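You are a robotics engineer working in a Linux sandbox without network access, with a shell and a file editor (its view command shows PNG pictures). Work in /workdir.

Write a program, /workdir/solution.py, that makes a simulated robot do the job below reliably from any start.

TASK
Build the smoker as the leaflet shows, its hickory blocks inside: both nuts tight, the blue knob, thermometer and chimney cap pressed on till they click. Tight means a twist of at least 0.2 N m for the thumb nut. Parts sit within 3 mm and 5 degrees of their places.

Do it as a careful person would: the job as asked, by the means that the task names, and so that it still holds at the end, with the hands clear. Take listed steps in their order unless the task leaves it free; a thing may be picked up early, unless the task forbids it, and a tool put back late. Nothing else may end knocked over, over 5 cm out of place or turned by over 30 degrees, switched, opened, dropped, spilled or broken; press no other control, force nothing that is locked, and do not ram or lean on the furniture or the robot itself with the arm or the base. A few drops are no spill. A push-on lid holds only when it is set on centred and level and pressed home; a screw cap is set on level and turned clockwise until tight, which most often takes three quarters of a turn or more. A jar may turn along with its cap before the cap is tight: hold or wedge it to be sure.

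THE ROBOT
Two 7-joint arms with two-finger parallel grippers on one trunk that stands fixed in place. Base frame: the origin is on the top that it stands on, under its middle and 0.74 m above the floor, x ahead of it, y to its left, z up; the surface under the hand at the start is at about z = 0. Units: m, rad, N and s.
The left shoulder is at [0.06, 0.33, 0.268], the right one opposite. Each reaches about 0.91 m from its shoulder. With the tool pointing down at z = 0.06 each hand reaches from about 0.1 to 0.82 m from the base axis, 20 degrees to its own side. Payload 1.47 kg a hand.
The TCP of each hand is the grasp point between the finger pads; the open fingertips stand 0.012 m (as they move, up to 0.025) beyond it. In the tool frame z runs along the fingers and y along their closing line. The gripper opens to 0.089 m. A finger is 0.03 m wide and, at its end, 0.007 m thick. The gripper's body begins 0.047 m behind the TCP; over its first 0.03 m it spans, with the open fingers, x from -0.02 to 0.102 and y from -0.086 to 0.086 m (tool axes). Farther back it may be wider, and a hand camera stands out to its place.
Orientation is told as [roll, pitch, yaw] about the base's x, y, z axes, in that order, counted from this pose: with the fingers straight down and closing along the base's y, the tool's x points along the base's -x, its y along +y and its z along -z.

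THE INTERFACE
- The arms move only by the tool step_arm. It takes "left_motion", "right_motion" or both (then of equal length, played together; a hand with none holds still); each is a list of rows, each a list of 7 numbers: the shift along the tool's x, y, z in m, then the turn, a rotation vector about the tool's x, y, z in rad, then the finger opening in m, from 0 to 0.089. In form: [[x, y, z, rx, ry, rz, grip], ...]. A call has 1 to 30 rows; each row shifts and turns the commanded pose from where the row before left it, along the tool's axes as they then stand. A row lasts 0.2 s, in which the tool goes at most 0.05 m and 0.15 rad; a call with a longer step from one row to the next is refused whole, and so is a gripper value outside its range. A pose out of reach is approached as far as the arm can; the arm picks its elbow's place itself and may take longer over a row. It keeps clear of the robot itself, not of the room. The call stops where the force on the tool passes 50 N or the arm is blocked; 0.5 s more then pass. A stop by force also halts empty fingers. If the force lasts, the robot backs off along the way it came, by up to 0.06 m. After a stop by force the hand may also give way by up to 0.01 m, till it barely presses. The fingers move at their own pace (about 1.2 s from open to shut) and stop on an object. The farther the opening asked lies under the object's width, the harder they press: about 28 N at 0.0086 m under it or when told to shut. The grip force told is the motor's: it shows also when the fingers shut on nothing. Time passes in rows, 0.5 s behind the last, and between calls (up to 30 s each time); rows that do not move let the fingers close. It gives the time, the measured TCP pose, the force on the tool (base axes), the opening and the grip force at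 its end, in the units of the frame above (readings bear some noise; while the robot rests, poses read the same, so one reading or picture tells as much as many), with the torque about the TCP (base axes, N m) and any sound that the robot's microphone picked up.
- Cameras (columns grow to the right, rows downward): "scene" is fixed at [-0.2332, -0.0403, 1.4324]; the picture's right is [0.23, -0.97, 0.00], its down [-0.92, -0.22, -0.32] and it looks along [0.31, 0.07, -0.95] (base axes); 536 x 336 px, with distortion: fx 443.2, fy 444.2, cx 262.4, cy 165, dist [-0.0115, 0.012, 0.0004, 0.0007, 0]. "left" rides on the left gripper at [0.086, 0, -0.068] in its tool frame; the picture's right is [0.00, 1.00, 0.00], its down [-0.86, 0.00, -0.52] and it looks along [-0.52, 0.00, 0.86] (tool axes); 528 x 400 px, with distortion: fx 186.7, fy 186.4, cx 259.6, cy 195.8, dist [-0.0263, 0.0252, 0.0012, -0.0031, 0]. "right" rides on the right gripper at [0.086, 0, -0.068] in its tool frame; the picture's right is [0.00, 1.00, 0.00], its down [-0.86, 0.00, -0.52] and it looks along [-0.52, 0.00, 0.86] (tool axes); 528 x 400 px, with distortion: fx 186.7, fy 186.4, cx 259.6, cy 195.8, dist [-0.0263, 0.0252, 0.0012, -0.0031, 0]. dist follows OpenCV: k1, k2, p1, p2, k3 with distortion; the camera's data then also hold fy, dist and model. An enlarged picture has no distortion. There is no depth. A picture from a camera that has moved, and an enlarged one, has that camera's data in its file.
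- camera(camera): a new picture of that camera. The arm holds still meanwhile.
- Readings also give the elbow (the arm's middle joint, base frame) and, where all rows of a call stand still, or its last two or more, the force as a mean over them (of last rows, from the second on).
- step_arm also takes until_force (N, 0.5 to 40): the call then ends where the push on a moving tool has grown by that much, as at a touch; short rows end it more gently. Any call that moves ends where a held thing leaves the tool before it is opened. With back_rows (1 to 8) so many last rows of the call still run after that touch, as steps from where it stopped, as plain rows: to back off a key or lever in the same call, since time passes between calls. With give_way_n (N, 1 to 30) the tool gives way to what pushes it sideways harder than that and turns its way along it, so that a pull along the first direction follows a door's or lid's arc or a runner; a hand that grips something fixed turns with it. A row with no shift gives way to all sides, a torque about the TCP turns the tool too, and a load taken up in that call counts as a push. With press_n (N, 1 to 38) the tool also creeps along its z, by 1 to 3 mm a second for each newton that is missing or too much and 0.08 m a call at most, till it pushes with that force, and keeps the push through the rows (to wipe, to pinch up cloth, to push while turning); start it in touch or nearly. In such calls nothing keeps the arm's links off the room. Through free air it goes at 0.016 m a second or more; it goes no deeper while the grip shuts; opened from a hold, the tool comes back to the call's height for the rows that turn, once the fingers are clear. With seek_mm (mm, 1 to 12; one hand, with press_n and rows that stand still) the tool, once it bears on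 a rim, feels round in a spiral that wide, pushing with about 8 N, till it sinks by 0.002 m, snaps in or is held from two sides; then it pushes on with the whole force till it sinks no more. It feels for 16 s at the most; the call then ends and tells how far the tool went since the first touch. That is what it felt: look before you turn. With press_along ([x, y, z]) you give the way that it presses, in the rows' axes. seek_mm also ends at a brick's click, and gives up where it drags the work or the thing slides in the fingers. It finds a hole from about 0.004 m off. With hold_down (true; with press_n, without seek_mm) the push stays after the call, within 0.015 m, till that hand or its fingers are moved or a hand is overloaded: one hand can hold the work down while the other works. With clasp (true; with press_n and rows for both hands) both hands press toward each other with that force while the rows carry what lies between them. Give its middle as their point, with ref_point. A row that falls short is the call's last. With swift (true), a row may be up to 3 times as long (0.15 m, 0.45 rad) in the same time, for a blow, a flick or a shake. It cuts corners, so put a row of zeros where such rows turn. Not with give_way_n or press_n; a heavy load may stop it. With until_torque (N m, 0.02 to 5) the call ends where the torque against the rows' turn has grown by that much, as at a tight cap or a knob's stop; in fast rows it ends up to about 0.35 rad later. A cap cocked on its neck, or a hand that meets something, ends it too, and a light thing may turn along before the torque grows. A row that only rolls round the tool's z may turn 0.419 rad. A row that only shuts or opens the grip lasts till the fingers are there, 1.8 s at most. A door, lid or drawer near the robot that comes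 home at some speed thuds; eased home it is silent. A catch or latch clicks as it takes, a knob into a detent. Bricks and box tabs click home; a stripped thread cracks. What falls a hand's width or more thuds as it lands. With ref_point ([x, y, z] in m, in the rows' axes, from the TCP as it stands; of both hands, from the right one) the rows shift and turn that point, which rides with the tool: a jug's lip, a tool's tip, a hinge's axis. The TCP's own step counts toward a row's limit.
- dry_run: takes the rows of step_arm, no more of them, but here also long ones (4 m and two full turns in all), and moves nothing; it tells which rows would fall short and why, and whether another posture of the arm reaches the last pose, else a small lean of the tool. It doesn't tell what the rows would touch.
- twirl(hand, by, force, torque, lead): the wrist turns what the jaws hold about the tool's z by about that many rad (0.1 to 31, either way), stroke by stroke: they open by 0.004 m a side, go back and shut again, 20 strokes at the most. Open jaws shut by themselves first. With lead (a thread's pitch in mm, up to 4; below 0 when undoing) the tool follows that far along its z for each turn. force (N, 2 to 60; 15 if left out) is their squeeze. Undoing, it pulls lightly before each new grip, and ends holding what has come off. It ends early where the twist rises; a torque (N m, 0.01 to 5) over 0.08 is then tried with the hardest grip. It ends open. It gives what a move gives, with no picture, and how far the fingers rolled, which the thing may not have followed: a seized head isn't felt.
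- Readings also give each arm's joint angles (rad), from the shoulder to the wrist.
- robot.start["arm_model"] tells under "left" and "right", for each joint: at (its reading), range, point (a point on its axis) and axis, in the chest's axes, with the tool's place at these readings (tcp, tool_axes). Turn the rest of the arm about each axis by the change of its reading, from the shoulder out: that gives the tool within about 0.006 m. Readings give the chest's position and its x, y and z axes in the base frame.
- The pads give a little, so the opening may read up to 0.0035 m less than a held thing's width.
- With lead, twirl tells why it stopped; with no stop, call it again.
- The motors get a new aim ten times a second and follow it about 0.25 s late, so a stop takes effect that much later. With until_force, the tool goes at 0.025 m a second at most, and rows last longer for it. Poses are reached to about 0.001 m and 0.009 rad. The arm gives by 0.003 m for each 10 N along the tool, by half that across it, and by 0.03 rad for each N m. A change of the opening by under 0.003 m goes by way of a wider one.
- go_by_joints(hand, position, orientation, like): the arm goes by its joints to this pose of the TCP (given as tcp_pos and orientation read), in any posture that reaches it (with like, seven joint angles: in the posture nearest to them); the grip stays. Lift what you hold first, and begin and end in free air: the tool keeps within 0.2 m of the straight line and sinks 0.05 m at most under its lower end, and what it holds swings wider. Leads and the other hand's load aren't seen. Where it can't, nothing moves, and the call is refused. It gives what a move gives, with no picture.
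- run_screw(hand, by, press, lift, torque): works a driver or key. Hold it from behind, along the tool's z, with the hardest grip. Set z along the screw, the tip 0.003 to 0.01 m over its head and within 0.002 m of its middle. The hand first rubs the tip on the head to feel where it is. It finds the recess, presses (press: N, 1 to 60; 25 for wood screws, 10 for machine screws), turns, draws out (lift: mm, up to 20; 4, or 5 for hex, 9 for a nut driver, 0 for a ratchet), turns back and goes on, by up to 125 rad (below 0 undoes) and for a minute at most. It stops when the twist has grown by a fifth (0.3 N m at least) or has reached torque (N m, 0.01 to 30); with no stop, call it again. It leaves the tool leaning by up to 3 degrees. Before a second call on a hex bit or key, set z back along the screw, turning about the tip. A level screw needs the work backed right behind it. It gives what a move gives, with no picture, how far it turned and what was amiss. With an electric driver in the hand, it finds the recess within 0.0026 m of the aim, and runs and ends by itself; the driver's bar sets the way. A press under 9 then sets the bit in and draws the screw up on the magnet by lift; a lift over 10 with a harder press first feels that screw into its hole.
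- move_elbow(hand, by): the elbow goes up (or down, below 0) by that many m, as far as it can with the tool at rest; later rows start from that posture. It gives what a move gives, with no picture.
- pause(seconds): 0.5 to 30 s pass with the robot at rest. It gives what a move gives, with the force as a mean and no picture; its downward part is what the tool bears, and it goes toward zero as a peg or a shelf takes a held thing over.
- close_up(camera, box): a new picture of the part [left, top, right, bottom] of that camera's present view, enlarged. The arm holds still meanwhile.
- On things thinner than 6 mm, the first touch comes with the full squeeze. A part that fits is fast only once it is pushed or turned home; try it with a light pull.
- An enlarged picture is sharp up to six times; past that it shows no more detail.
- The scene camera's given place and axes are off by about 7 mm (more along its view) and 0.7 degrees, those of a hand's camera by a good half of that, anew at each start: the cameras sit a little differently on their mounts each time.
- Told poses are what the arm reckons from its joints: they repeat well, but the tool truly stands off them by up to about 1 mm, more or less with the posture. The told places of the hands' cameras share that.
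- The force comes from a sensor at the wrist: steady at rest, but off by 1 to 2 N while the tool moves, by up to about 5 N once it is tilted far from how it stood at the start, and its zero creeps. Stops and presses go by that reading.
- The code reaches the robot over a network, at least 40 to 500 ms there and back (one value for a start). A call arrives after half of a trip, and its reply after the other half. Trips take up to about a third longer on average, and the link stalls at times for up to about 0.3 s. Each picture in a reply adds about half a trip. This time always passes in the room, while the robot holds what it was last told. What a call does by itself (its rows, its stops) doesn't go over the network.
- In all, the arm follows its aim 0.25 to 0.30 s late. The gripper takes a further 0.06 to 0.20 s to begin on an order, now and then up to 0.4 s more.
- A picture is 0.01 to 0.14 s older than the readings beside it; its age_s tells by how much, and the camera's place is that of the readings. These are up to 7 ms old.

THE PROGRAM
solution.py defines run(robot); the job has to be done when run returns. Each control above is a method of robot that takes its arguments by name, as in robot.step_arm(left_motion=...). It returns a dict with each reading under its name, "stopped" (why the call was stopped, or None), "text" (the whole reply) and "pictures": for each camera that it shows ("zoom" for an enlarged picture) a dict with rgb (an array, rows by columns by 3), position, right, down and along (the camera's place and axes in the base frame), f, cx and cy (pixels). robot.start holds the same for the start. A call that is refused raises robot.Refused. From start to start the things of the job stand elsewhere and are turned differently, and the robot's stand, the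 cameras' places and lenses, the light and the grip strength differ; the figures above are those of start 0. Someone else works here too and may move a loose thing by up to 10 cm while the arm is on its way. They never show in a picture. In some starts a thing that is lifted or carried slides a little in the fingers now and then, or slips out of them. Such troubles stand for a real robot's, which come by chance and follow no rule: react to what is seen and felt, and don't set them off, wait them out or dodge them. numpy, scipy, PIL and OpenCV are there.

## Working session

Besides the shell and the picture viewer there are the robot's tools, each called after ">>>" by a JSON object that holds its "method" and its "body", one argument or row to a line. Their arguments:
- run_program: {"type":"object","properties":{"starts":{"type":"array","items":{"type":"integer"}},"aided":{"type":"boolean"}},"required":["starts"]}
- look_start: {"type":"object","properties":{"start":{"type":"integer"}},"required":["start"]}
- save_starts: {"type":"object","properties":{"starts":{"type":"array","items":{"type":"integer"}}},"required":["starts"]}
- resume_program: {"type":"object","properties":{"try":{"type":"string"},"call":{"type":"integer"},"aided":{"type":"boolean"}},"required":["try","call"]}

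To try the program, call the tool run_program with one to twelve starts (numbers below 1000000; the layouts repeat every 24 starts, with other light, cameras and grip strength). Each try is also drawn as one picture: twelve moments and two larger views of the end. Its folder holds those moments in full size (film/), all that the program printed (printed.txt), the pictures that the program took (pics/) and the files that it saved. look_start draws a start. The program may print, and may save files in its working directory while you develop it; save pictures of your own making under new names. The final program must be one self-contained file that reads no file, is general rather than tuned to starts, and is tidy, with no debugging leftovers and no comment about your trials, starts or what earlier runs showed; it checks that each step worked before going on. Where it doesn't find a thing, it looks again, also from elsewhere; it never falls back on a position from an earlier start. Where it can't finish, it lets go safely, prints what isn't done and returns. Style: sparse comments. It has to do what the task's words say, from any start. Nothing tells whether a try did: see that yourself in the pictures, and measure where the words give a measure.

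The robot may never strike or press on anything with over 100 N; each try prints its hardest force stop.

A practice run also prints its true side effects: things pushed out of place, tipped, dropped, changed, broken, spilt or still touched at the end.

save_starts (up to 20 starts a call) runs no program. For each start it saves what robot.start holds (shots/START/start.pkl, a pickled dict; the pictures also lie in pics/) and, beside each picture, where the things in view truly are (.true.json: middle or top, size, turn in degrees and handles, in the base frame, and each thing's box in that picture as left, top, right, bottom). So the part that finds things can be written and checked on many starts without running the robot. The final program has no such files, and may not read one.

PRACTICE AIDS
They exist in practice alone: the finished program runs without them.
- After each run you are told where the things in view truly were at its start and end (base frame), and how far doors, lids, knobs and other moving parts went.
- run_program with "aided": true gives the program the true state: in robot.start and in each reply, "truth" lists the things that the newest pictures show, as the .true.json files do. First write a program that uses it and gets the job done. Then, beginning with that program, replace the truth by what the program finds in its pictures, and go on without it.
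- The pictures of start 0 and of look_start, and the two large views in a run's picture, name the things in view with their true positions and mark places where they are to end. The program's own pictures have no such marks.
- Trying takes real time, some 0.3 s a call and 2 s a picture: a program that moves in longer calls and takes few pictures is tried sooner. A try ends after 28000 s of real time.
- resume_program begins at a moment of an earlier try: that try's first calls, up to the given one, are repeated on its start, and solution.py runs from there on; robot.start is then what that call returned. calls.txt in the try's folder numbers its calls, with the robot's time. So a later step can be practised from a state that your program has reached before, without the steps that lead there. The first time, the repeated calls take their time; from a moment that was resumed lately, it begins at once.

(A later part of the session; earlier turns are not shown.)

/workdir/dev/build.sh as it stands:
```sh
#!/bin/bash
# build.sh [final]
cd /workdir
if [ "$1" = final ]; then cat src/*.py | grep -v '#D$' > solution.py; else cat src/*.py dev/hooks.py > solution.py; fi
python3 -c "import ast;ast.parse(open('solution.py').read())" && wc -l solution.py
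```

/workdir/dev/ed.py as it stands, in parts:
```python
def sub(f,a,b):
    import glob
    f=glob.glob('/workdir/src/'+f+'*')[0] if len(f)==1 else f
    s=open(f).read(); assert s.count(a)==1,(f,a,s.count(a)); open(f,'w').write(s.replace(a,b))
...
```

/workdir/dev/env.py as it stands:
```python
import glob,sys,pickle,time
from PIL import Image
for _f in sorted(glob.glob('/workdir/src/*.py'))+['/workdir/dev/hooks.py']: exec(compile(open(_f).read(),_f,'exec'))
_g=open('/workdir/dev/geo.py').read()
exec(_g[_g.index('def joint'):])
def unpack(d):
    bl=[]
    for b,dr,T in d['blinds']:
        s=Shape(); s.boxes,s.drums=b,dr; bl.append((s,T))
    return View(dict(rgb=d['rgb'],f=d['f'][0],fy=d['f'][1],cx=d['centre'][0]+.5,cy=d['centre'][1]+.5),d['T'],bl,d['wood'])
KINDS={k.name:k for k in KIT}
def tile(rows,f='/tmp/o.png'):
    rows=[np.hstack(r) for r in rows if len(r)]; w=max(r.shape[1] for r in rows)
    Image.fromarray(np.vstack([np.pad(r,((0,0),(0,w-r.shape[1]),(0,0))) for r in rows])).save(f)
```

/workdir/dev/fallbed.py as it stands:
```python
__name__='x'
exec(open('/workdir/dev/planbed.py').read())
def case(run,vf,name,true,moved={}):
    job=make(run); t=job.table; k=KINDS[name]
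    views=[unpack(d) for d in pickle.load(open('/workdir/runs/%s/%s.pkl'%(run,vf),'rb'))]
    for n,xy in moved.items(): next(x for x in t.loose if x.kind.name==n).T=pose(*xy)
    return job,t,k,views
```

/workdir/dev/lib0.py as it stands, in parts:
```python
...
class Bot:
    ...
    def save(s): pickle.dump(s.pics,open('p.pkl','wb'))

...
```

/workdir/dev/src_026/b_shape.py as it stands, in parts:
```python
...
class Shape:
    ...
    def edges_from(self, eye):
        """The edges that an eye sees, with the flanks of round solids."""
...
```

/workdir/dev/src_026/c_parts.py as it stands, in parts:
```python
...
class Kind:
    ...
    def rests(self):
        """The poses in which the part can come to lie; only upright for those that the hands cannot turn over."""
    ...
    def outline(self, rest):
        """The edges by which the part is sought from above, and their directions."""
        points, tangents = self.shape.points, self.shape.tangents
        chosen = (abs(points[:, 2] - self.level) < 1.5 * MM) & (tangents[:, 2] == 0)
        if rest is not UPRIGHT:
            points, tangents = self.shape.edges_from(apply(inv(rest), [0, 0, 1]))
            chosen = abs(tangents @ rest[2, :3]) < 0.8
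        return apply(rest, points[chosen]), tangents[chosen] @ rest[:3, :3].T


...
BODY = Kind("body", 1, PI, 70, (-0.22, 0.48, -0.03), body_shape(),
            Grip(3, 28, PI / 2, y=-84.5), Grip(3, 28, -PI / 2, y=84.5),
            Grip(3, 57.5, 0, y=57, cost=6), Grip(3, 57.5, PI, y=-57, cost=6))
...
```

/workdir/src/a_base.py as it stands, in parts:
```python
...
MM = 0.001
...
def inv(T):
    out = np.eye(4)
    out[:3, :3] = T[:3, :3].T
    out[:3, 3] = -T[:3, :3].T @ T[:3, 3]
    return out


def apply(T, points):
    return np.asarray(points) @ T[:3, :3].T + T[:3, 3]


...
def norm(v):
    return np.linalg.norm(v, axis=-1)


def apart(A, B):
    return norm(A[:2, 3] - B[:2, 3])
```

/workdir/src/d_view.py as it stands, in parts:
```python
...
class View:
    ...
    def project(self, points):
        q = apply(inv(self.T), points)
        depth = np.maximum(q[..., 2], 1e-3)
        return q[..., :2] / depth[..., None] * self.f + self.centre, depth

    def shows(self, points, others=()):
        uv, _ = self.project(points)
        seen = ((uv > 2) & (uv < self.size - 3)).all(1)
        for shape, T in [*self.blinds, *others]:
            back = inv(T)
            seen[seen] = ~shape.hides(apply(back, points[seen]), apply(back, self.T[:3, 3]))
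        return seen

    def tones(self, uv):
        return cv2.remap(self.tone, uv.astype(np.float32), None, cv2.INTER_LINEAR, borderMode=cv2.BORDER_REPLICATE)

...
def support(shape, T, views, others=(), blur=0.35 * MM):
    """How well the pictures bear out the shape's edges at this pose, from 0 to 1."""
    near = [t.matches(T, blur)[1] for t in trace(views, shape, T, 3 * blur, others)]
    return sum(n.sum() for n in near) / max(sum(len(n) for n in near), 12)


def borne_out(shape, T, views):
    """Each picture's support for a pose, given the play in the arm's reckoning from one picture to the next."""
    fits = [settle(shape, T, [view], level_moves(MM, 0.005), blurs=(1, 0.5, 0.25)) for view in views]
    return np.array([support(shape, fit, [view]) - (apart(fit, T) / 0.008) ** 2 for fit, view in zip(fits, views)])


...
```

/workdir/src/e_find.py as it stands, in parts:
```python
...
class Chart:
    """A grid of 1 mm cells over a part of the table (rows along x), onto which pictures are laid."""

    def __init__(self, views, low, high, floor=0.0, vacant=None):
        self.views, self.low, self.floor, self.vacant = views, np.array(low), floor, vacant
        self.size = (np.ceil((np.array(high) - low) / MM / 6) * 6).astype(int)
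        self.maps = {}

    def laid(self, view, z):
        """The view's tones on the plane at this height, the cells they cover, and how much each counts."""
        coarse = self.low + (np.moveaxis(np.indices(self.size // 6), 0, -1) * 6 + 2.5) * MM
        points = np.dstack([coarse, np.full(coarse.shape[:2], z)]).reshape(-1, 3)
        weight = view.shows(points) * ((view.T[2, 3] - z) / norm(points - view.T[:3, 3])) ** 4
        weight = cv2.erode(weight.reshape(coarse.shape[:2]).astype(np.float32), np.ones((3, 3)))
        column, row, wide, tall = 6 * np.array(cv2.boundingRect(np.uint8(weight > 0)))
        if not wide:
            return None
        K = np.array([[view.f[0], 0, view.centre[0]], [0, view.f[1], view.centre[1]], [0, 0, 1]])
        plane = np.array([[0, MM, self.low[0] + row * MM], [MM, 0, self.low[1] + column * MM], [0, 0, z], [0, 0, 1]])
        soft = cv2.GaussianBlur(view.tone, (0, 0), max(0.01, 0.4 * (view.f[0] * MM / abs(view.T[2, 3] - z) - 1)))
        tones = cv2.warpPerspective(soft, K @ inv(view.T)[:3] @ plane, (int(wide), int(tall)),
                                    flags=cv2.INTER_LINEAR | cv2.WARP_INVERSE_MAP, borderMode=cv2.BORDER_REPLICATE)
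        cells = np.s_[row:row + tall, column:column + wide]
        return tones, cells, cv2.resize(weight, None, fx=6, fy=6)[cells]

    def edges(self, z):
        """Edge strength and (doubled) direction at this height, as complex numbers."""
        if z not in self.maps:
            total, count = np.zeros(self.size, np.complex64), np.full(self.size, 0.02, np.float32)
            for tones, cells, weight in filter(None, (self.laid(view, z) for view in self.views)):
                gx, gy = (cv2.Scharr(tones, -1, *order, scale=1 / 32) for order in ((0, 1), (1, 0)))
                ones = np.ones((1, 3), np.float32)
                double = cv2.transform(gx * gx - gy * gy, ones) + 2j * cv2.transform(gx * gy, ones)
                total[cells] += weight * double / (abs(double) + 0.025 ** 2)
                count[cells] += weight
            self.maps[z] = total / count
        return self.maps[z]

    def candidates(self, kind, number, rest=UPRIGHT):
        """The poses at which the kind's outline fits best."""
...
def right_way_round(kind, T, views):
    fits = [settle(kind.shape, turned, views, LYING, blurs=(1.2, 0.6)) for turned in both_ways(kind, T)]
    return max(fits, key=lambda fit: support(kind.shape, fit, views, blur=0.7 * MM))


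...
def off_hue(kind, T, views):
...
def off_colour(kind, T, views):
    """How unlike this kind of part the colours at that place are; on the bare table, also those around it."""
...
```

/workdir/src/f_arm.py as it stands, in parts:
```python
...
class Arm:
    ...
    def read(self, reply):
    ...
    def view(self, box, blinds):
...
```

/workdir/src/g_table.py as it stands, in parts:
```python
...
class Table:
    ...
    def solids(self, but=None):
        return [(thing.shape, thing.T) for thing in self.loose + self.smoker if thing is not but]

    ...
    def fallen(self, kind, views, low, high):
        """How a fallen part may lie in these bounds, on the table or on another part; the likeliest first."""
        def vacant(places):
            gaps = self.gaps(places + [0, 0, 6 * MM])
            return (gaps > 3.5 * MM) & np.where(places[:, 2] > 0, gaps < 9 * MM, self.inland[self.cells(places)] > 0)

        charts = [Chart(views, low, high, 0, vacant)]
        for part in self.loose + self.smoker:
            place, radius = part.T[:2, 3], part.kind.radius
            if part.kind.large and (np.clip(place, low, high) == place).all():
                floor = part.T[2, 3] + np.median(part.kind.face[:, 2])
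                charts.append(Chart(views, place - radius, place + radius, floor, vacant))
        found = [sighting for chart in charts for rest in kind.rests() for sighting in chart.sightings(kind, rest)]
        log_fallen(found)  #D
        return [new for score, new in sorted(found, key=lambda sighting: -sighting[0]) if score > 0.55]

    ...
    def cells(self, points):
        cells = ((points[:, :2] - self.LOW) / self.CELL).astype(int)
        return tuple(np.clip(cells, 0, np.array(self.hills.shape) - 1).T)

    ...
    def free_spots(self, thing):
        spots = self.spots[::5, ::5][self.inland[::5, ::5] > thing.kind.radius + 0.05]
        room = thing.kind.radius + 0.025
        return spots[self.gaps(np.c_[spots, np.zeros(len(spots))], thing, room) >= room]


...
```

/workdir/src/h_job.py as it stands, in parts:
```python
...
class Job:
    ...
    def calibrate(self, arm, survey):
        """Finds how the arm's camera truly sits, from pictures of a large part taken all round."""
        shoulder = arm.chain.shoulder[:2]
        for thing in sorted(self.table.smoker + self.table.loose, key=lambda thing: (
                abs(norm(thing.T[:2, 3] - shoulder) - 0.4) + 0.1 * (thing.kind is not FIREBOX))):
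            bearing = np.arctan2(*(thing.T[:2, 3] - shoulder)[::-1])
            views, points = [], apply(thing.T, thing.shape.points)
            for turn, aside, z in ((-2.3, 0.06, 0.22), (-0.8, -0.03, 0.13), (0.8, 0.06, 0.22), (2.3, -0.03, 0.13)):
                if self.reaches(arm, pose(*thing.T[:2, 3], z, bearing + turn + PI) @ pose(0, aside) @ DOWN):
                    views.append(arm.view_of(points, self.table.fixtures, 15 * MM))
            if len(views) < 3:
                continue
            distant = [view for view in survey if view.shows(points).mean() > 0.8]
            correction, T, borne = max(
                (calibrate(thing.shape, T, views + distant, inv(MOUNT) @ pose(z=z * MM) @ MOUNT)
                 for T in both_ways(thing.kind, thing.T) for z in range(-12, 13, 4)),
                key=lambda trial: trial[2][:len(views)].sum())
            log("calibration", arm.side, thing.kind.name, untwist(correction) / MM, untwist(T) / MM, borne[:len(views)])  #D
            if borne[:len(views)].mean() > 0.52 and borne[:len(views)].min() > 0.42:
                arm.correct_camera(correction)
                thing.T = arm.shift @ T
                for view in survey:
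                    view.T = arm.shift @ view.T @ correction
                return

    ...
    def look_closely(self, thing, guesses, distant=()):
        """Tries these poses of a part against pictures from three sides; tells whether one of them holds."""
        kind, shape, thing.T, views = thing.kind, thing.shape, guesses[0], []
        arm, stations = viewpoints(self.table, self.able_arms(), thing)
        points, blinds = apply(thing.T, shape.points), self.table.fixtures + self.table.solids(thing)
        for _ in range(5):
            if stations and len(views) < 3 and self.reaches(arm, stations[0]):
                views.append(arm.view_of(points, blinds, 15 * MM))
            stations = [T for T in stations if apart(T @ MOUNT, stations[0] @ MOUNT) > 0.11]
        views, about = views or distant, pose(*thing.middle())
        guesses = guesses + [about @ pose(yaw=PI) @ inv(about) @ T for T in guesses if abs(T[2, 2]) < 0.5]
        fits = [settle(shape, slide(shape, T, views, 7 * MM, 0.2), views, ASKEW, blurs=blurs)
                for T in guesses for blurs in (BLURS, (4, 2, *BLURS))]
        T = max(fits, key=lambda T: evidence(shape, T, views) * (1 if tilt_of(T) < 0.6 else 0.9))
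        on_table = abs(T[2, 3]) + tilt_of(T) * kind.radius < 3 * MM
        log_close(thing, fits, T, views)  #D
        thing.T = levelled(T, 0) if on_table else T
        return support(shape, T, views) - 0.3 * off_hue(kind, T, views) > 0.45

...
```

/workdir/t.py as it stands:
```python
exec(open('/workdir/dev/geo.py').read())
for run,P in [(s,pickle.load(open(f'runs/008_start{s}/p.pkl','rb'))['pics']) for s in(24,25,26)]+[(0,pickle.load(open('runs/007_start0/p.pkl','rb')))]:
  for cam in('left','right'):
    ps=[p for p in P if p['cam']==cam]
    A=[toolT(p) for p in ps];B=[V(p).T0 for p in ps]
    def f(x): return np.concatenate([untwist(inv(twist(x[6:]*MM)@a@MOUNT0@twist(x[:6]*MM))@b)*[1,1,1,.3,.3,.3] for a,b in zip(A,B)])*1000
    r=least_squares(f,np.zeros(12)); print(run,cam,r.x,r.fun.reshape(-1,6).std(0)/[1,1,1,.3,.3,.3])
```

View /tmp/o.png

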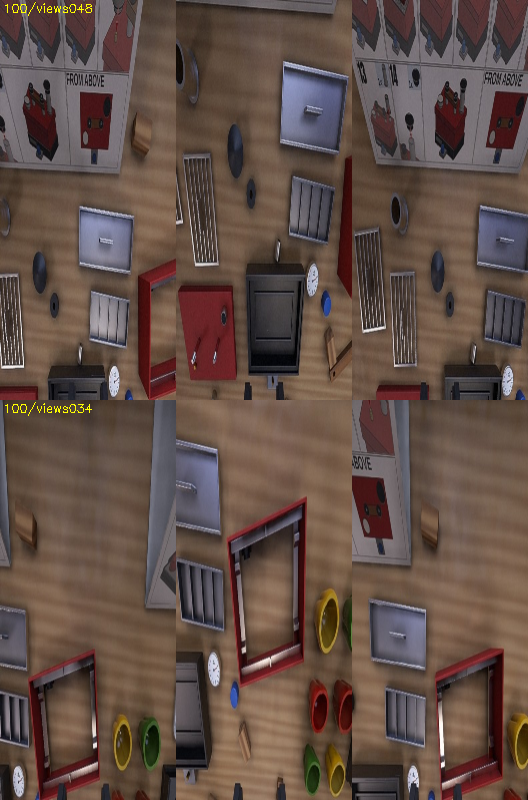

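```bash
cd /workdir && cat > /tmp/t2.py <<'E'
exec(open('/workdir/dev/fallbed.py').read())
mv={'cap':(0.477,0.237),'thermometer':(0.356,0),'knob':(0.324,-0.058)}
for run,vf,name,true,m in (('029_start100','views048','spacer',(0.387,0.114),{**mv,'bar':(0.24,-0.15,0,2.087)}),('029_start100','views052','spacer',(0.387,0.114),{**mv,'bar':(0.24,-0.15,0,2.087)})):
    job,t,k,views=case(run,vf,name,true,m); true=np.array(true)
    t.loose.remove(min((x for x in t.loose if x.kind is k),key=lambda x:apart(x.T,t.smoker[0].T)))
    def vacant(places):
        gaps = t.gaps(places + [0, 0, 6 * MM])
        return (gaps > 3.5 * MM) & np.where(places[:, 2] > 0, gaps < 9 * MM, t.inland[t.cells(places)] > 0)
    c=Chart(views,true-0.25,true+0.25,0,vacant)
    for rest in k.rests():
        cs=c.candidates(k,14,rest)
        for s,T in cs:
            vs=[v for v in views if v.shows(apply(T,k.face)).mean()>0.6]
            T2=right_way_round(k,T,vs)
            print('%.2f'%s,(apply(T,k.middle)/MM).round().tolist(),'col %.2f sup %.2f'%(off_colour(k,T,vs),support(k.shape,T2,vs)),len(vs))
        print()
E
python3 /tmp/t2.py; grep -n -i spacer runs/029_start100/*.txt | tail -12 | cut -c1-260; ls runs/029_start100 | grep -v -E 'fit|close|views'
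```

```text
0.33 [288.0, -76.0, 10.0] col 1.14 sup 0.33 1
0.30 [383.0, 102.0, 10.0] col 0.98 sup 0.36 3
0.29 [338.0, -46.0, 10.0] col 2.25 sup 0.32 1
0.27 [384.0, -125.0, 10.0] col 0.68 sup 0.31 1
0.26 [394.0, 117.0, 10.0] col 0.22 sup 0.32 3
0.26 [351.0, -129.0, 10.0] col 2.23 sup 0.35 1
0.25 [616.0, -26.0, 10.0] col 0.56 sup 0.28 1
0.24 [218.0, 156.0, 10.0] col 1.11 sup 0.31 1
0.24 [383.0, 338.0, 10.0] col 0.33 sup 0.31 3
0.24 [460.0, -112.0, 10.0] col 0.52 sup 0.31 1
0.23 [452.0, -115.0, 10.0] col 0.59 sup 0.31 1
0.23 [458.0, -97.0, 10.0] col 6.76 sup 0.43 1
0.23 [385.0, 351.0, 10.0] col 0.43 sup 0.33 3
0.22 [405.0, -125.0, 10.0] col 0.54 sup 0.22 1

0.63 [382.0, 337.0, 9.0] col 0.41 sup 0.44 3
0.63 [382.0, 349.0, 9.0] col 0.42 sup 0.43 3
0.60 [463.0, 349.0, 9.0] col 0.38 sup 0.44 3
0.60 [462.0, 337.0, 9.0] col 0.41 sup 0.43 3
0.58 [382.0, 324.0, 9.0] col 0.41 sup 0.43 3
0.57 [453.0, -124.0, 9.0] col 0.46 sup 0.50 1
0.56 [244.0, 199.0, 9.0] col 0.05 sup 0.40 1
0.55 [463.0, 325.0, 9.0] col 0.39 sup 0.39 3
0.55 [358.0, 359.0, 9.0] col 0.57 sup 0.36 3
0.54 [381.0, 98.0, 9.0] col 0.56 sup 0.32 3
0.54 [605.0, -26.0, 9.0] col 0.37 sup 0.34 1
0.53 [339.0, -31.0, 9.0] col 0.58 sup 0.27 3
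0.51 [445.0, 349.0, 9.0] col 0.39 sup 0.37 3
0.51 [456.0, 216.0, 9.0] col 0.45 sup 0.37 3

0.33 [337.0, -46.0, 10.0] col 2.29 sup 0.29 1
0.32 [615.0, -26.0, 10.0] col 0.64 sup 0.23 1
0.29 [352.0, -130.0, 10.0] col 2.58 sup 0.33 1
0.28 [461.0, -113.0, 10.0] col 0.77 sup 0.34 1
0.28 [384.0, 101.0, 10.0] col 0.91 sup 0.29 3
0.26 [383.0, -129.0, 10.0] col 0.64 sup 0.20 1
0.24 [394.0, 115.0, 10.0] col 0.21 sup 0.30 3
0.24 [459.0, -98.0, 10.0] col 5.64 sup 0.39 1
0.22 [382.0, 338.0, 10.0] col 0.22 sup 0.35 3
0.21 [199.0, 353.0, 10.0] col 0.85 sup 0.29 1
0.21 [436.0, -121.0, 10.0] col 0.55 sup 0.23 1
0.21 [235.0, 212.0, 10.0] col 1.09 sup 0.39 1
0.21 [218.0, 156.0, 10.0] col 1.18 sup 0.26 1
0.20 [464.0, -44.0, 10.0] col 0.58 sup 0.22 2

0.63 [382.0, 336.0, 9.0] col 0.43 sup 0.44 3
0.61 [382.0, 348.0, 9.0] col 0.42 sup 0.40 3
0.61 [383.0, 324.0, 9.0] col 0.45 sup 0.38 3
0.57 [605.0, -26.0, 9.0] col 0.35 sup 0.31 1
0.56 [463.0, 349.0, 9.0] col 0.40 sup 0.38 3
0.56 [454.0, -125.0, 9.0] col 0.52 sup 0.51 1
0.54 [463.0, 324.0, 9.0] col 0.40 sup 0.39 3
0.54 [358.0, 359.0, 9.0] col 0.55 sup 0.33 3
0.54 [463.0, 337.0, 9.0] col 0.41 sup 0.39 3
0.53 [382.0, 98.0, 9.0] col 0.60 sup 0.25 3
0.52 [359.0, 330.0, 9.0] col 0.56 sup 0.34 3
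0.51 [244.0, 99.0, 9.0] col 0.07 sup 0.26 1
0.51 [459.0, -30.0, 9.0] col 0.56 sup 0.37 3
0.51 [340.0, -32.0, 9.0] col 0.62 sup 0.26 3

runs/029_start100/log.txt:143:[446 816 1159] TROUBLE the spacer slipped out of the fingers [] [410.  145.8 111.8]
runs/029_start100/log.txt:144:[454 825 1174] search drip pan 1.53 wood pan 1.35 grate 1.42 pipe 1.62 thermometer 1.46 cap 1.77 knob 1.59 nut 1.65 | rest  | missing ['nut', 'spacer']
runs/029_start100/log.txt:147:[468 859 1218] CLOSE close049_spacer [213.8 135.3  18. ] tilt 85.465 sup 0.346 hue 0.001 3 [(81, 2), (84, 4), (82, 1), (85, 6), (4, -3), (8, -8), (96, 3), (97, 3), (82, -16), (84, -18)]
runs/029_start100/log.txt:149:[476 874 1238] CLOSE close050_spacer [317.5 295.   22.4] tilt 6.848 sup 0.617 hue inf 3 [(2, 16), (7, 17), (90, 11), (94, 16), (87, 9), (89, 12)]
runs/029_start100/log.txt:150:[487 894 1270] CLOSE close051_spacer [586.6  70.9  13.1] tilt 91.946 sup 0.384 hue 0.004 3 [(92, 11), (91, 10), (93, 7), (91, 10), (87, 0), (85, 3), (92, 2), (93, -6), (87, 0), (83, 6), (2, 9), (3, 8), (90, 10), (88, 11), (90, 11)
runs/029_start100/log.txt:152:[495 907 1293] search drip pan 1.47 wood pan 1.39 grate 1.42 pipe 1.67 thermometer 1.38 cap 1.78 knob 1.53 nut 1.67 | rest  | missing ['nut', 'spacer']
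runs/029_start100/log.txt:155:[502 928 1321] CLOSE close053_spacer [316.1 295.4  22.2] tilt 2.423 sup 0.654 hue inf 3 [(3, 14), (2, 21), (94, 12), (92, 13), (91, 11), (92, 13)]
runs/029_start100/log.txt:157:[516 954 1355] CLOSE close054_spacer [214.3 135.9  17. ] tilt 86.532 sup 0.333 hue 0.002 3 [(84, 4), (85, 3), (91, 3), (87, 4), (6, -2), (6, -9), (97, 3), (96, 3), (79, -16), (81, -18)]
runs/029_start100/log.txt:158:[528 978 1385] CLOSE close055_spacer [585.7  70.9   8.3] tilt 93.399 sup 0.452 hue 0.013 3 [(90, 9), (94, 10), (93, 11), (93, 11), (88, -1), (87, -1), (90, -3), (85, 2), (1, 2), (4, 5), (90, 10), (86, 11), (87, 11), (87, 11), (94,
runs/029_start100/log.txt:159:[528 978 1387] PLAN spacer [0.178, 0.369] left lean -20 w 0.018 direct 1.832 0.006
runs/029_start100/log.txt:160:[528 978 1387] DRILL upright spacer [178.4 368.8   0.    0.    0.    0. ] ['nut', 'spacer']
runs/029_start100/printed.txt:8:the spacer slipped out of the fingers
calls.txt
film
film.png
first.pkl
log.txt
pics
printed.txt
solution.py
state00.pkl
survey.pkl
```

```bash
cd /workdir && cat dev/ed.py && python3 - <<'E'
exec(open('dev/ed.py').read())
sub('d','''    def tones(self, uv):''','''    def unexplained(self, solids):
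        """A picture that is 0 along the edges of these solids and 1 elsewhere."""
        mask = np.ones(self.rgb.shape[:2], np.float32)
        for shape, T in solids:
            points, tangents = shape.edges_from(apply(inv(T), self.T[:3, 3]))
            ends = [self.project(apply(T, points + side * shape.spacing * MM * tangents))[0] for side in (-0.5, 0.5)]
            cv2.polylines(mask, np.int32(np.rint(np.stack(ends, 1)))[self.shows(apply(T, points))], False, 0, 3)
        return mask

    def tones(self, uv):''')
sub('e','''    """A grid of 1 mm cells over a part of the table (rows along x), onto which pictures are laid."""

    def __init__(self, views, low, high, floor=0.0, vacant=None):
        self.views, self.low, self.floor, self.vacant = views, np.array(low), floor, vacant
''','''    """A grid of 1 mm cells over a part of the table (rows along x), onto which pictures are laid."""

    def __init__(self, views, low, high, floor=0.0, vacant=None, known=()):
        self.views, self.low, self.floor, self.vacant = views, np.array(low), floor, vacant
        self.masks = {view: view.unexplained(known) for view in views}
''')
sub('e','''        tones = cv2.warpPerspective(soft, K @ inv(view.T)[:3] @ plane, (int(wide), int(tall)),
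                                    flags=cv2.INTER_LINEAR | cv2.WARP_INVERSE_MAP, borderMode=cv2.BORDER_REPLICATE)
        cells = np.s_[row:row + tall, column:column + wide]
        return tones, cells, cv2.resize(weight, None, fx=6, fy=6)[cells]''','''        tones, mask = (cv2.warpPerspective(picture, K @ inv(view.T)[:3] @ plane, (int(wide), int(tall)), None,
                                           cv2.INTER_LINEAR | cv2.WARP_INVERSE_MAP, cv2.BORDER_REPLICATE)
                       for picture in (soft, self.masks[view]))
        cells = np.s_[row:row + tall, column:column + wide]
        return tones, mask, cells, cv2.resize(weight, None, fx=6, fy=6)[cells]''')
sub('e','for tones, cells, weight in filter','for tones, mask, cells, weight in filter')
sub('e','total[cells] += weight * double','total[cells] += mask * weight * double')
sub('g','charts = [Chart(views, low, high, 0, vacant)]','charts = [Chart(views, low, high, 0, vacant, self.solids())]')
sub('g','floor, vacant))','floor, vacant, self.solids()))')
E
dev/build.sh; sed -i 's/true+0.25,0,vacant)/true+0.25,0,vacant,t.solids())/' /tmp/t2.py; cat >> /tmp/t2.py <<'E'
Image.fromarray(np.hstack([np.uint8(v.rgb*(0.0+c.masks[v][...,None])) for v in views])).save('/tmp/o.png')
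E
python3 /tmp/t2.py
```

```text
def sub(f,a,b):
    import glob
    f=glob.glob('/workdir/src/'+f+'*')[0] if len(f)==1 else f
    s=open(f).read(); assert s.count(a)==1,(f,a,s.count(a)); open(f,'w').write(s.replace(a,b))
def between(f,a,b,new):
    import glob
    f=glob.glob('/workdir/src/'+f+'*')[0] if len(f)==1 else f
    s=open(f).read(); assert s.count(a)==1,(f,a,s.count(a)); i=s.index(a); j=s.index(b,i+1) if b else len(s); open(f,'w').write(s[:i]+new+s[j:])
1914 solution.py
0.26 [394.0, 117.0, 10.0] col 0.22 sup 0.32 3
0.21 [383.0, 102.0, 10.0] col 0.98 sup 0.36 3
0.19 [616.0, -26.0, 10.0] col 0.56 sup 0.28 1
0.19 [582.0, -59.0, 10.0] col 1.12 sup 0.27 1
0.19 [588.0, -17.0, 10.0] col 0.58 sup 0.20 1
0.19 [328.0, -33.0, 10.0] col 0.63 sup 0.20 1
0.18 [244.0, 66.0, 10.0] col 2.22 sup 0.42 1
0.17 [464.0, -45.0, 10.0] col 0.63 sup 0.25 2
0.17 [583.0, -15.0, 10.0] col 0.59 sup 0.20 1
0.17 [600.0, -30.0, 10.0] col 1.10 sup 0.24 1
0.16 [482.0, -111.0, 10.0] col 0.93 sup 0.27 1
0.16 [383.0, -129.0, 10.0] col 0.75 sup 0.29 1
0.16 [405.0, 136.0, 10.0] col 0.56 sup 0.15 3
0.15 [296.0, 233.0, 10.0] col 0.59 sup 0.24 1

0.46 [617.0, -32.0, 9.0] col 0.35 sup 0.32 1
0.45 [387.0, 120.0, 9.0] col 0.16 sup 0.44 3
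0.44 [399.0, 71.0, 9.0] col 0.04 sup 0.41 3
0.44 [566.0, 330.0, 9.0] col 0.52 sup 0.32 2
0.43 [238.0, 198.0, 9.0] col 0.03 sup 0.40 1
0.42 [218.0, 35.0, 9.0] col 0.16 sup 0.31 1
0.41 [218.0, 41.0, 9.0] col 0.16 sup 0.29 1
0.41 [614.0, -21.0, 9.0] col 0.12 sup 0.43 1
0.40 [567.0, 360.0, 9.0] col 0.49 sup 0.27 1
0.40 [565.0, 313.0, 9.0] col 0.51 sup 0.27 3
0.40 [238.0, 36.0, 9.0] col 0.01 sup 0.38 1
0.40 [218.0, 57.0, 9.0] col 0.15 sup 0.37 1
0.38 [379.0, 98.0, 9.0] col 0.53 sup 0.33 3
0.38 [393.0, 5.0, 9.0] col 0.06 sup 0.34 3

0.25 [615.0, -26.0, 10.0] col 0.64 sup 0.23 1
0.24 [394.0, 115.0, 10.0] col 0.21 sup 0.30 3
0.22 [338.0, -48.0, 10.0] col 2.44 sup 0.27 1
0.20 [464.0, -44.0, 10.0] col 0.58 sup 0.22 2
0.18 [384.0, 102.0, 10.0] col 0.99 sup 0.29 3
0.18 [580.0, -65.0, 10.0] col 0.98 sup 0.18 1
0.18 [202.0, 345.0, 10.0] col 0.77 sup 0.30 1
0.17 [296.0, 237.0, 10.0] col 0.57 sup 0.16 1
0.17 [589.0, -18.0, 10.0] col 0.60 sup 0.17 1
0.17 [453.0, -64.0, 10.0] col 1.68 sup 0.19 2
0.17 [383.0, -130.0, 10.0] col 0.68 sup 0.20 1
0.17 [334.0, 241.0, 10.0] col 0.51 sup 0.17 1
0.16 [422.0, -56.0, 10.0] col 0.54 sup 0.18 2
0.16 [333.0, -81.0, 10.0] col 0.61 sup 0.18 1

0.47 [387.0, 120.0, 9.0] col 0.18 sup 0.47 3
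0.47 [386.0, 115.0, 9.0] col 0.03 sup 0.58 3
0.45 [618.0, -32.0, 9.0] col 0.35 sup 0.33 1
0.43 [566.0, 328.0, 9.0] col 0.54 sup 0.25 2
0.42 [566.0, 361.0, 9.0] col 0.50 sup 0.24 1
0.40 [218.0, 174.0, 9.0] col 0.16 sup 0.26 1
0.40 [218.0, 162.0, 9.0] col 0.16 sup 0.33 1
0.39 [218.0, 186.0, 9.0] col 0.18 sup 0.26 1
0.39 [219.0, 69.0, 9.0] col 0.08 sup 0.35 1
0.38 [398.0, 66.0, 9.0] col 0.09 sup 0.30 3
0.38 [381.0, 101.0, 9.0] col 0.54 sup 0.49 3
0.38 [499.0, -129.0, 9.0] col 0.73 sup 0.40 1
0.38 [219.0, 35.0, 9.0] col 0.07 sup 0.28 1
0.38 [218.0, 41.0, 9.0] col 0.17 sup 0.31 1
```

View /tmp/o.png

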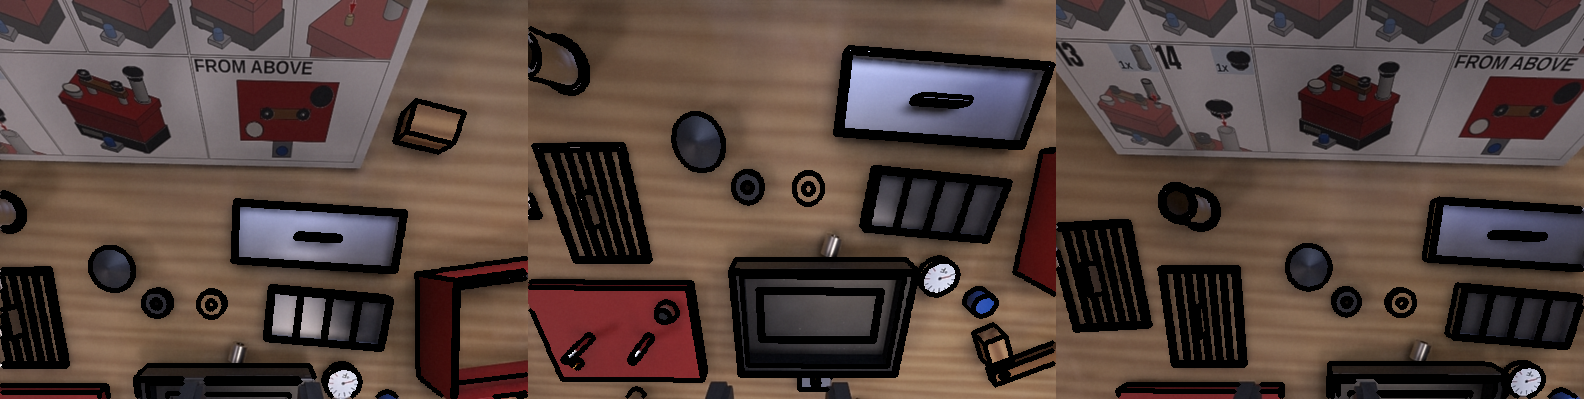

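```bash
cd /workdir && python3 - <<'E'
exec(open('dev/ed.py').read())
sub('c','''            chosen = abs(tangents @ rest[2, :3]) < 0.8
''','''            level = np.flatnonzero(abs(tangents @ rest[2, :3]) < 0.8)
            _, spread = np.unique(np.rint(apply(rest, points[level])[:, :2] / (3 * MM)), axis=0, return_index=True)
            chosen = level[spread]
''')
E
dev/build.sh; python3 /tmp/t2.py | awk 'NF==0{n=0} {n++; if(n<8)print}'; sed -i '/^for f in sorted/,$d' /tmp/t.py; python3 /tmp/t.py
```

```text
1916 solution.py
0.26 [394.0, 117.0, 10.0] col 0.22 sup 0.32 3
0.21 [383.0, 102.0, 10.0] col 0.98 sup 0.36 3
0.19 [616.0, -26.0, 10.0] col 0.56 sup 0.28 1
0.19 [582.0, -59.0, 10.0] col 1.12 sup 0.27 1
0.19 [588.0, -17.0, 10.0] col 0.58 sup 0.20 1
0.19 [328.0, -33.0, 10.0] col 0.63 sup 0.20 1
0.18 [244.0, 66.0, 10.0] col 2.22 sup 0.42 1

0.52 [388.0, 120.0, 9.0] col 0.16 sup 0.54 3
0.40 [239.0, 38.0, 9.0] col 0.00 sup 0.39 1
0.37 [220.0, 50.0, 9.0] col 0.01 sup 0.24 1
0.37 [220.0, 59.0, 9.0] col 0.01 sup 0.25 1
0.36 [380.0, 99.0, 9.0] col 0.54 sup 0.33 3
0.36 [220.0, 65.0, 9.0] col 0.00 sup 0.30 1

0.25 [615.0, -26.0, 10.0] col 0.64 sup 0.23 1
0.24 [394.0, 115.0, 10.0] col 0.21 sup 0.30 3
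0.22 [338.0, -48.0, 10.0] col 2.44 sup 0.27 1
0.20 [464.0, -44.0, 10.0] col 0.58 sup 0.22 2
0.18 [384.0, 102.0, 10.0] col 0.99 sup 0.29 3
0.18 [580.0, -65.0, 10.0] col 0.98 sup 0.18 1

0.53 [388.0, 120.0, 9.0] col 0.21 sup 0.50 3
0.35 [220.0, 192.0, 9.0] col 0.02 sup 0.21 1
0.35 [221.0, 65.0, 9.0] col 0.00 sup 0.25 1
0.35 [382.0, 100.0, 9.0] col 0.58 sup 0.49 3
0.34 [220.0, 179.0, 9.0] col 0.02 sup 0.20 1
0.33 [617.0, -29.0, 9.0] col 0.37 sup 0.34 1

spacer [0.39 0.11]
      fallen 0.90 (388 119 9) 90 | 0.79 (238 38 9) 90 | 0.69 (234 97 23) 90 | 0.66 (415 41 13) 90 | 0.66 (223 66 9) 90 | 0.64 (273 60 23) 90
3.2176554203033447
spacer [0.39 0.11]
      fallen 0.82 (388 119 9) 90 | 0.68 (234 97 23) 90 | 0.66 (238 39 9) 90 | 0.65 (273 60 23) 90 | 0.65 (435 8 13) 90 | 0.65 (432 -22 13) 90
3.613347053527832
nut [ 0.47 -0.11]
      fallen 0.62 (264 63 28) 90 | 0.61 (404 27 28) 90 | 0.61 (442 42 17) 90 | 0.60 (505 98 17) 90 | 0.57 (263 90 28) 90 | 0.55 (265 75 28) 90
3.511594533920288
pipe [0.37 0.1 ]
      fallen 1.55 (365 102 28) 0 | 0.71 (370 103 28) 180 | 0.61 (313 309 18) 94 | 0.60 (426 -121 31) 94 | 0.59 (303 -118 31) 94 | 0.59 (314 306 18) 94
6.750789165496826
```

```bash
cd /workdir && grep -h calibration runs/02[3-9]*/log.txt | sed 's/^\[[^]]*\] calibration//' | awk '{print}' | sed -E 's/\[[^]]*\] \[[^]]*\] (\[[^]]*\])$/\1/' | tr '\n' ';' | cut -c1-2500; ls dev
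```

```text
 right body [0.62 0.73 0.71 0.75]; left firebox [0.69 0.69 0.71 0.68]; right body [0.71 0.76 0.77 0.67]; left wood pan [0.66 0.68 0.7  0.66]; right firebox [0.69 0.63 0.63 0.67]; left firebox [0.63 0.63 0.63 0.67]; right body [0.67 0.76 0.71 0.7 ]; left body [0.66 0.55 0.67 0.63]; right body [0.66 0.76 0.73 0.73]; left wood pan [0.76 0.69 0.72 0.77]; right firebox [0.6  0.54 0.51 0.59]; left wood pan [0.77 0.65 0.73 0.74]; right body [0.79 0.73 0.82 0.69]; left wood pan [0.78 0.65 0.71 0.65]; right firebox [0.69 0.63 0.61 0.68]; left firebox [0.56 0.58 0.66 0.6 ]; right body [0.68 0.68 0.7  0.65]; left wood pan [0.74 0.7  0.72 0.71]; right body [0.67 0.78 0.75 0.74]; left lid [0.65 0.74 0.64 0.69]; right firebox [0.67 0.75 0.69 0.78]; left firebox [0.71 0.74 0.75 0.75]; right firebox [0.6  0.63 0.63 0.6 ]; left firebox [0.69 0.67 0.62 0.67]; right firebox [0.65 0.66 0.63 0.72]; left firebox [0.56 0.62 0.68 0.57]; right firebox [0.51 0.53 0.45 0.48]; right wood pan [0.54 0.61 0.43 0.63]; left firebox [0.62 0.55 0.54 0.6 ]; right firebox [0.71 0.74 0.67 0.78]; left firebox [0.67 0.69 0.7  0.7 ]; right firebox [0.64 0.65 0.65 0.67]; left firebox [0.65 0.62 0.68 0.58]; right body [0.71 0.73 0.75 0.74]; left firebox [0.71 0.73 0.7  0.69]; right firebox [0.49 0.53 0.48 0.51]; right wood pan [0.52 0.63 0.46 0.61]; left firebox [0.63 0.54 0.52 0.57];
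__pycache__
all24
bears.py
build.sh
cal.pkl
cal0.pkl
cal0_cam.pkl
cal0_tool.pkl
calbed.py
ed.py
env.py
fallbed.py
findbed.py
geo.py
hills.py
hooks.py
lc
lg
lib0.py
lib1.py
loadbed.py
off.py
opt.txt
opt_drop1.txt
pan.py
pan2.py
pan3.py
planbed.py
probe.py
probe2.py
refit.py
sh.py
sheet.py
smokerbed.py
src_017
src_018
src_019
src_020
src_022
src_023
src_026
sum.py
tomo.py
tr
undef.py
why.py
```

```bash
cd /workdir && python3 - <<'E'
exec(open('dev/ed.py').read())
sub('h','''        return support(shape, T, views) - 0.3 * off_hue(kind, T, views) > 0.45''','''        borne = borne_out(shape, T, views)
        return borne.sum() / max(np.count_nonzero(borne), 1) - 0.3 * off_hue(kind, T, views) > 0.52''')
sub('h','.mean() > 0.52 and borne[:len(views)].min() > 0.42','.mean() > 0.56 and borne[:len(views)].min() > 0.45')
sub('g','''        return spots[self.gaps(np.c_[spots, np.zeros(len(spots))], thing, room) >= room]''','''        outside = [norm(spots - part.T[:2, 3]) > 0.06 for part in self.loose if part.kind is BODY and part is not thing]
        return spots[np.all([self.gaps(np.c_[spots, np.zeros(len(spots))], thing, room) >= room, *outside], 0)]''')
E
echo '{}' > dev/opt.txt; dev/build.sh; python3 dev/undef.py; cp -r src dev/src_030; python3 dev/planbed.py 028_start114 023_start78 2>&1 | tail -30
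```

```text
1918 solution.py
unused set()
attrs never read {'__getattr__'}
attrs never set {'CELL', 'LOW', 'HIGH'}
long lines []
Traceback (most recent call last):
  File "/workdir/dev/planbed.py", line 17, in <module>
    job=make(run); t=job.table; print('==',run,int(run.split('start')[1])%24); t0=time.time()
  File "/workdir/dev/planbed.py", line 4, in make
    first=pickle.load(open('/workdir/runs/%s/first.pkl'%run,'rb')); s=pickle.load(open('/workdir/runs/%s/state00.pkl'%run,'rb'))
                                                                                  ~~~~^^^^^^^^^^^^^^^^^^^^^^^^^^^^^^^^^^^^^^^^^
FileNotFoundError: [Errno 2] No such file or directory: '/workdir/runs/028_start114/state00.pkl'
```

```bash
cd /workdir && python3 dev/planbed.py 023_start90 023_start78 2>&1 | tail -30
```

```text
== 023_start90 18
   block [0.152, 0.303] left lean -30 gc 0.0 direct 2.8 3.5 pillar 4 
      aslant block [16.89 -3.85] 20
   block [0.068, 0.435] left lean -40 gc 0.0 RELAY 6.1 0.1 pillar 3 [ 0.42 -0.15]
      aslant block [13.18 21.45] 28
   23 s
== 023_start78 6
   block [0.143, 0.279] left lean -30 gc 5 RELAY 1.9 0.1 pillar 11 [ 0.42 -0.14]
   nut [0.091, 0.219] left lean -30 gc 0.0 RELAY 0.7 0.0 pillar 31 [ 0.27 -0.32]
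   pipe [0.09, 0.413] left lean -30 gc 0.0 direct 3.8 0.2 pillar 4 
      aslant pipe [ 4.48 16.73] 23
   39 s
```

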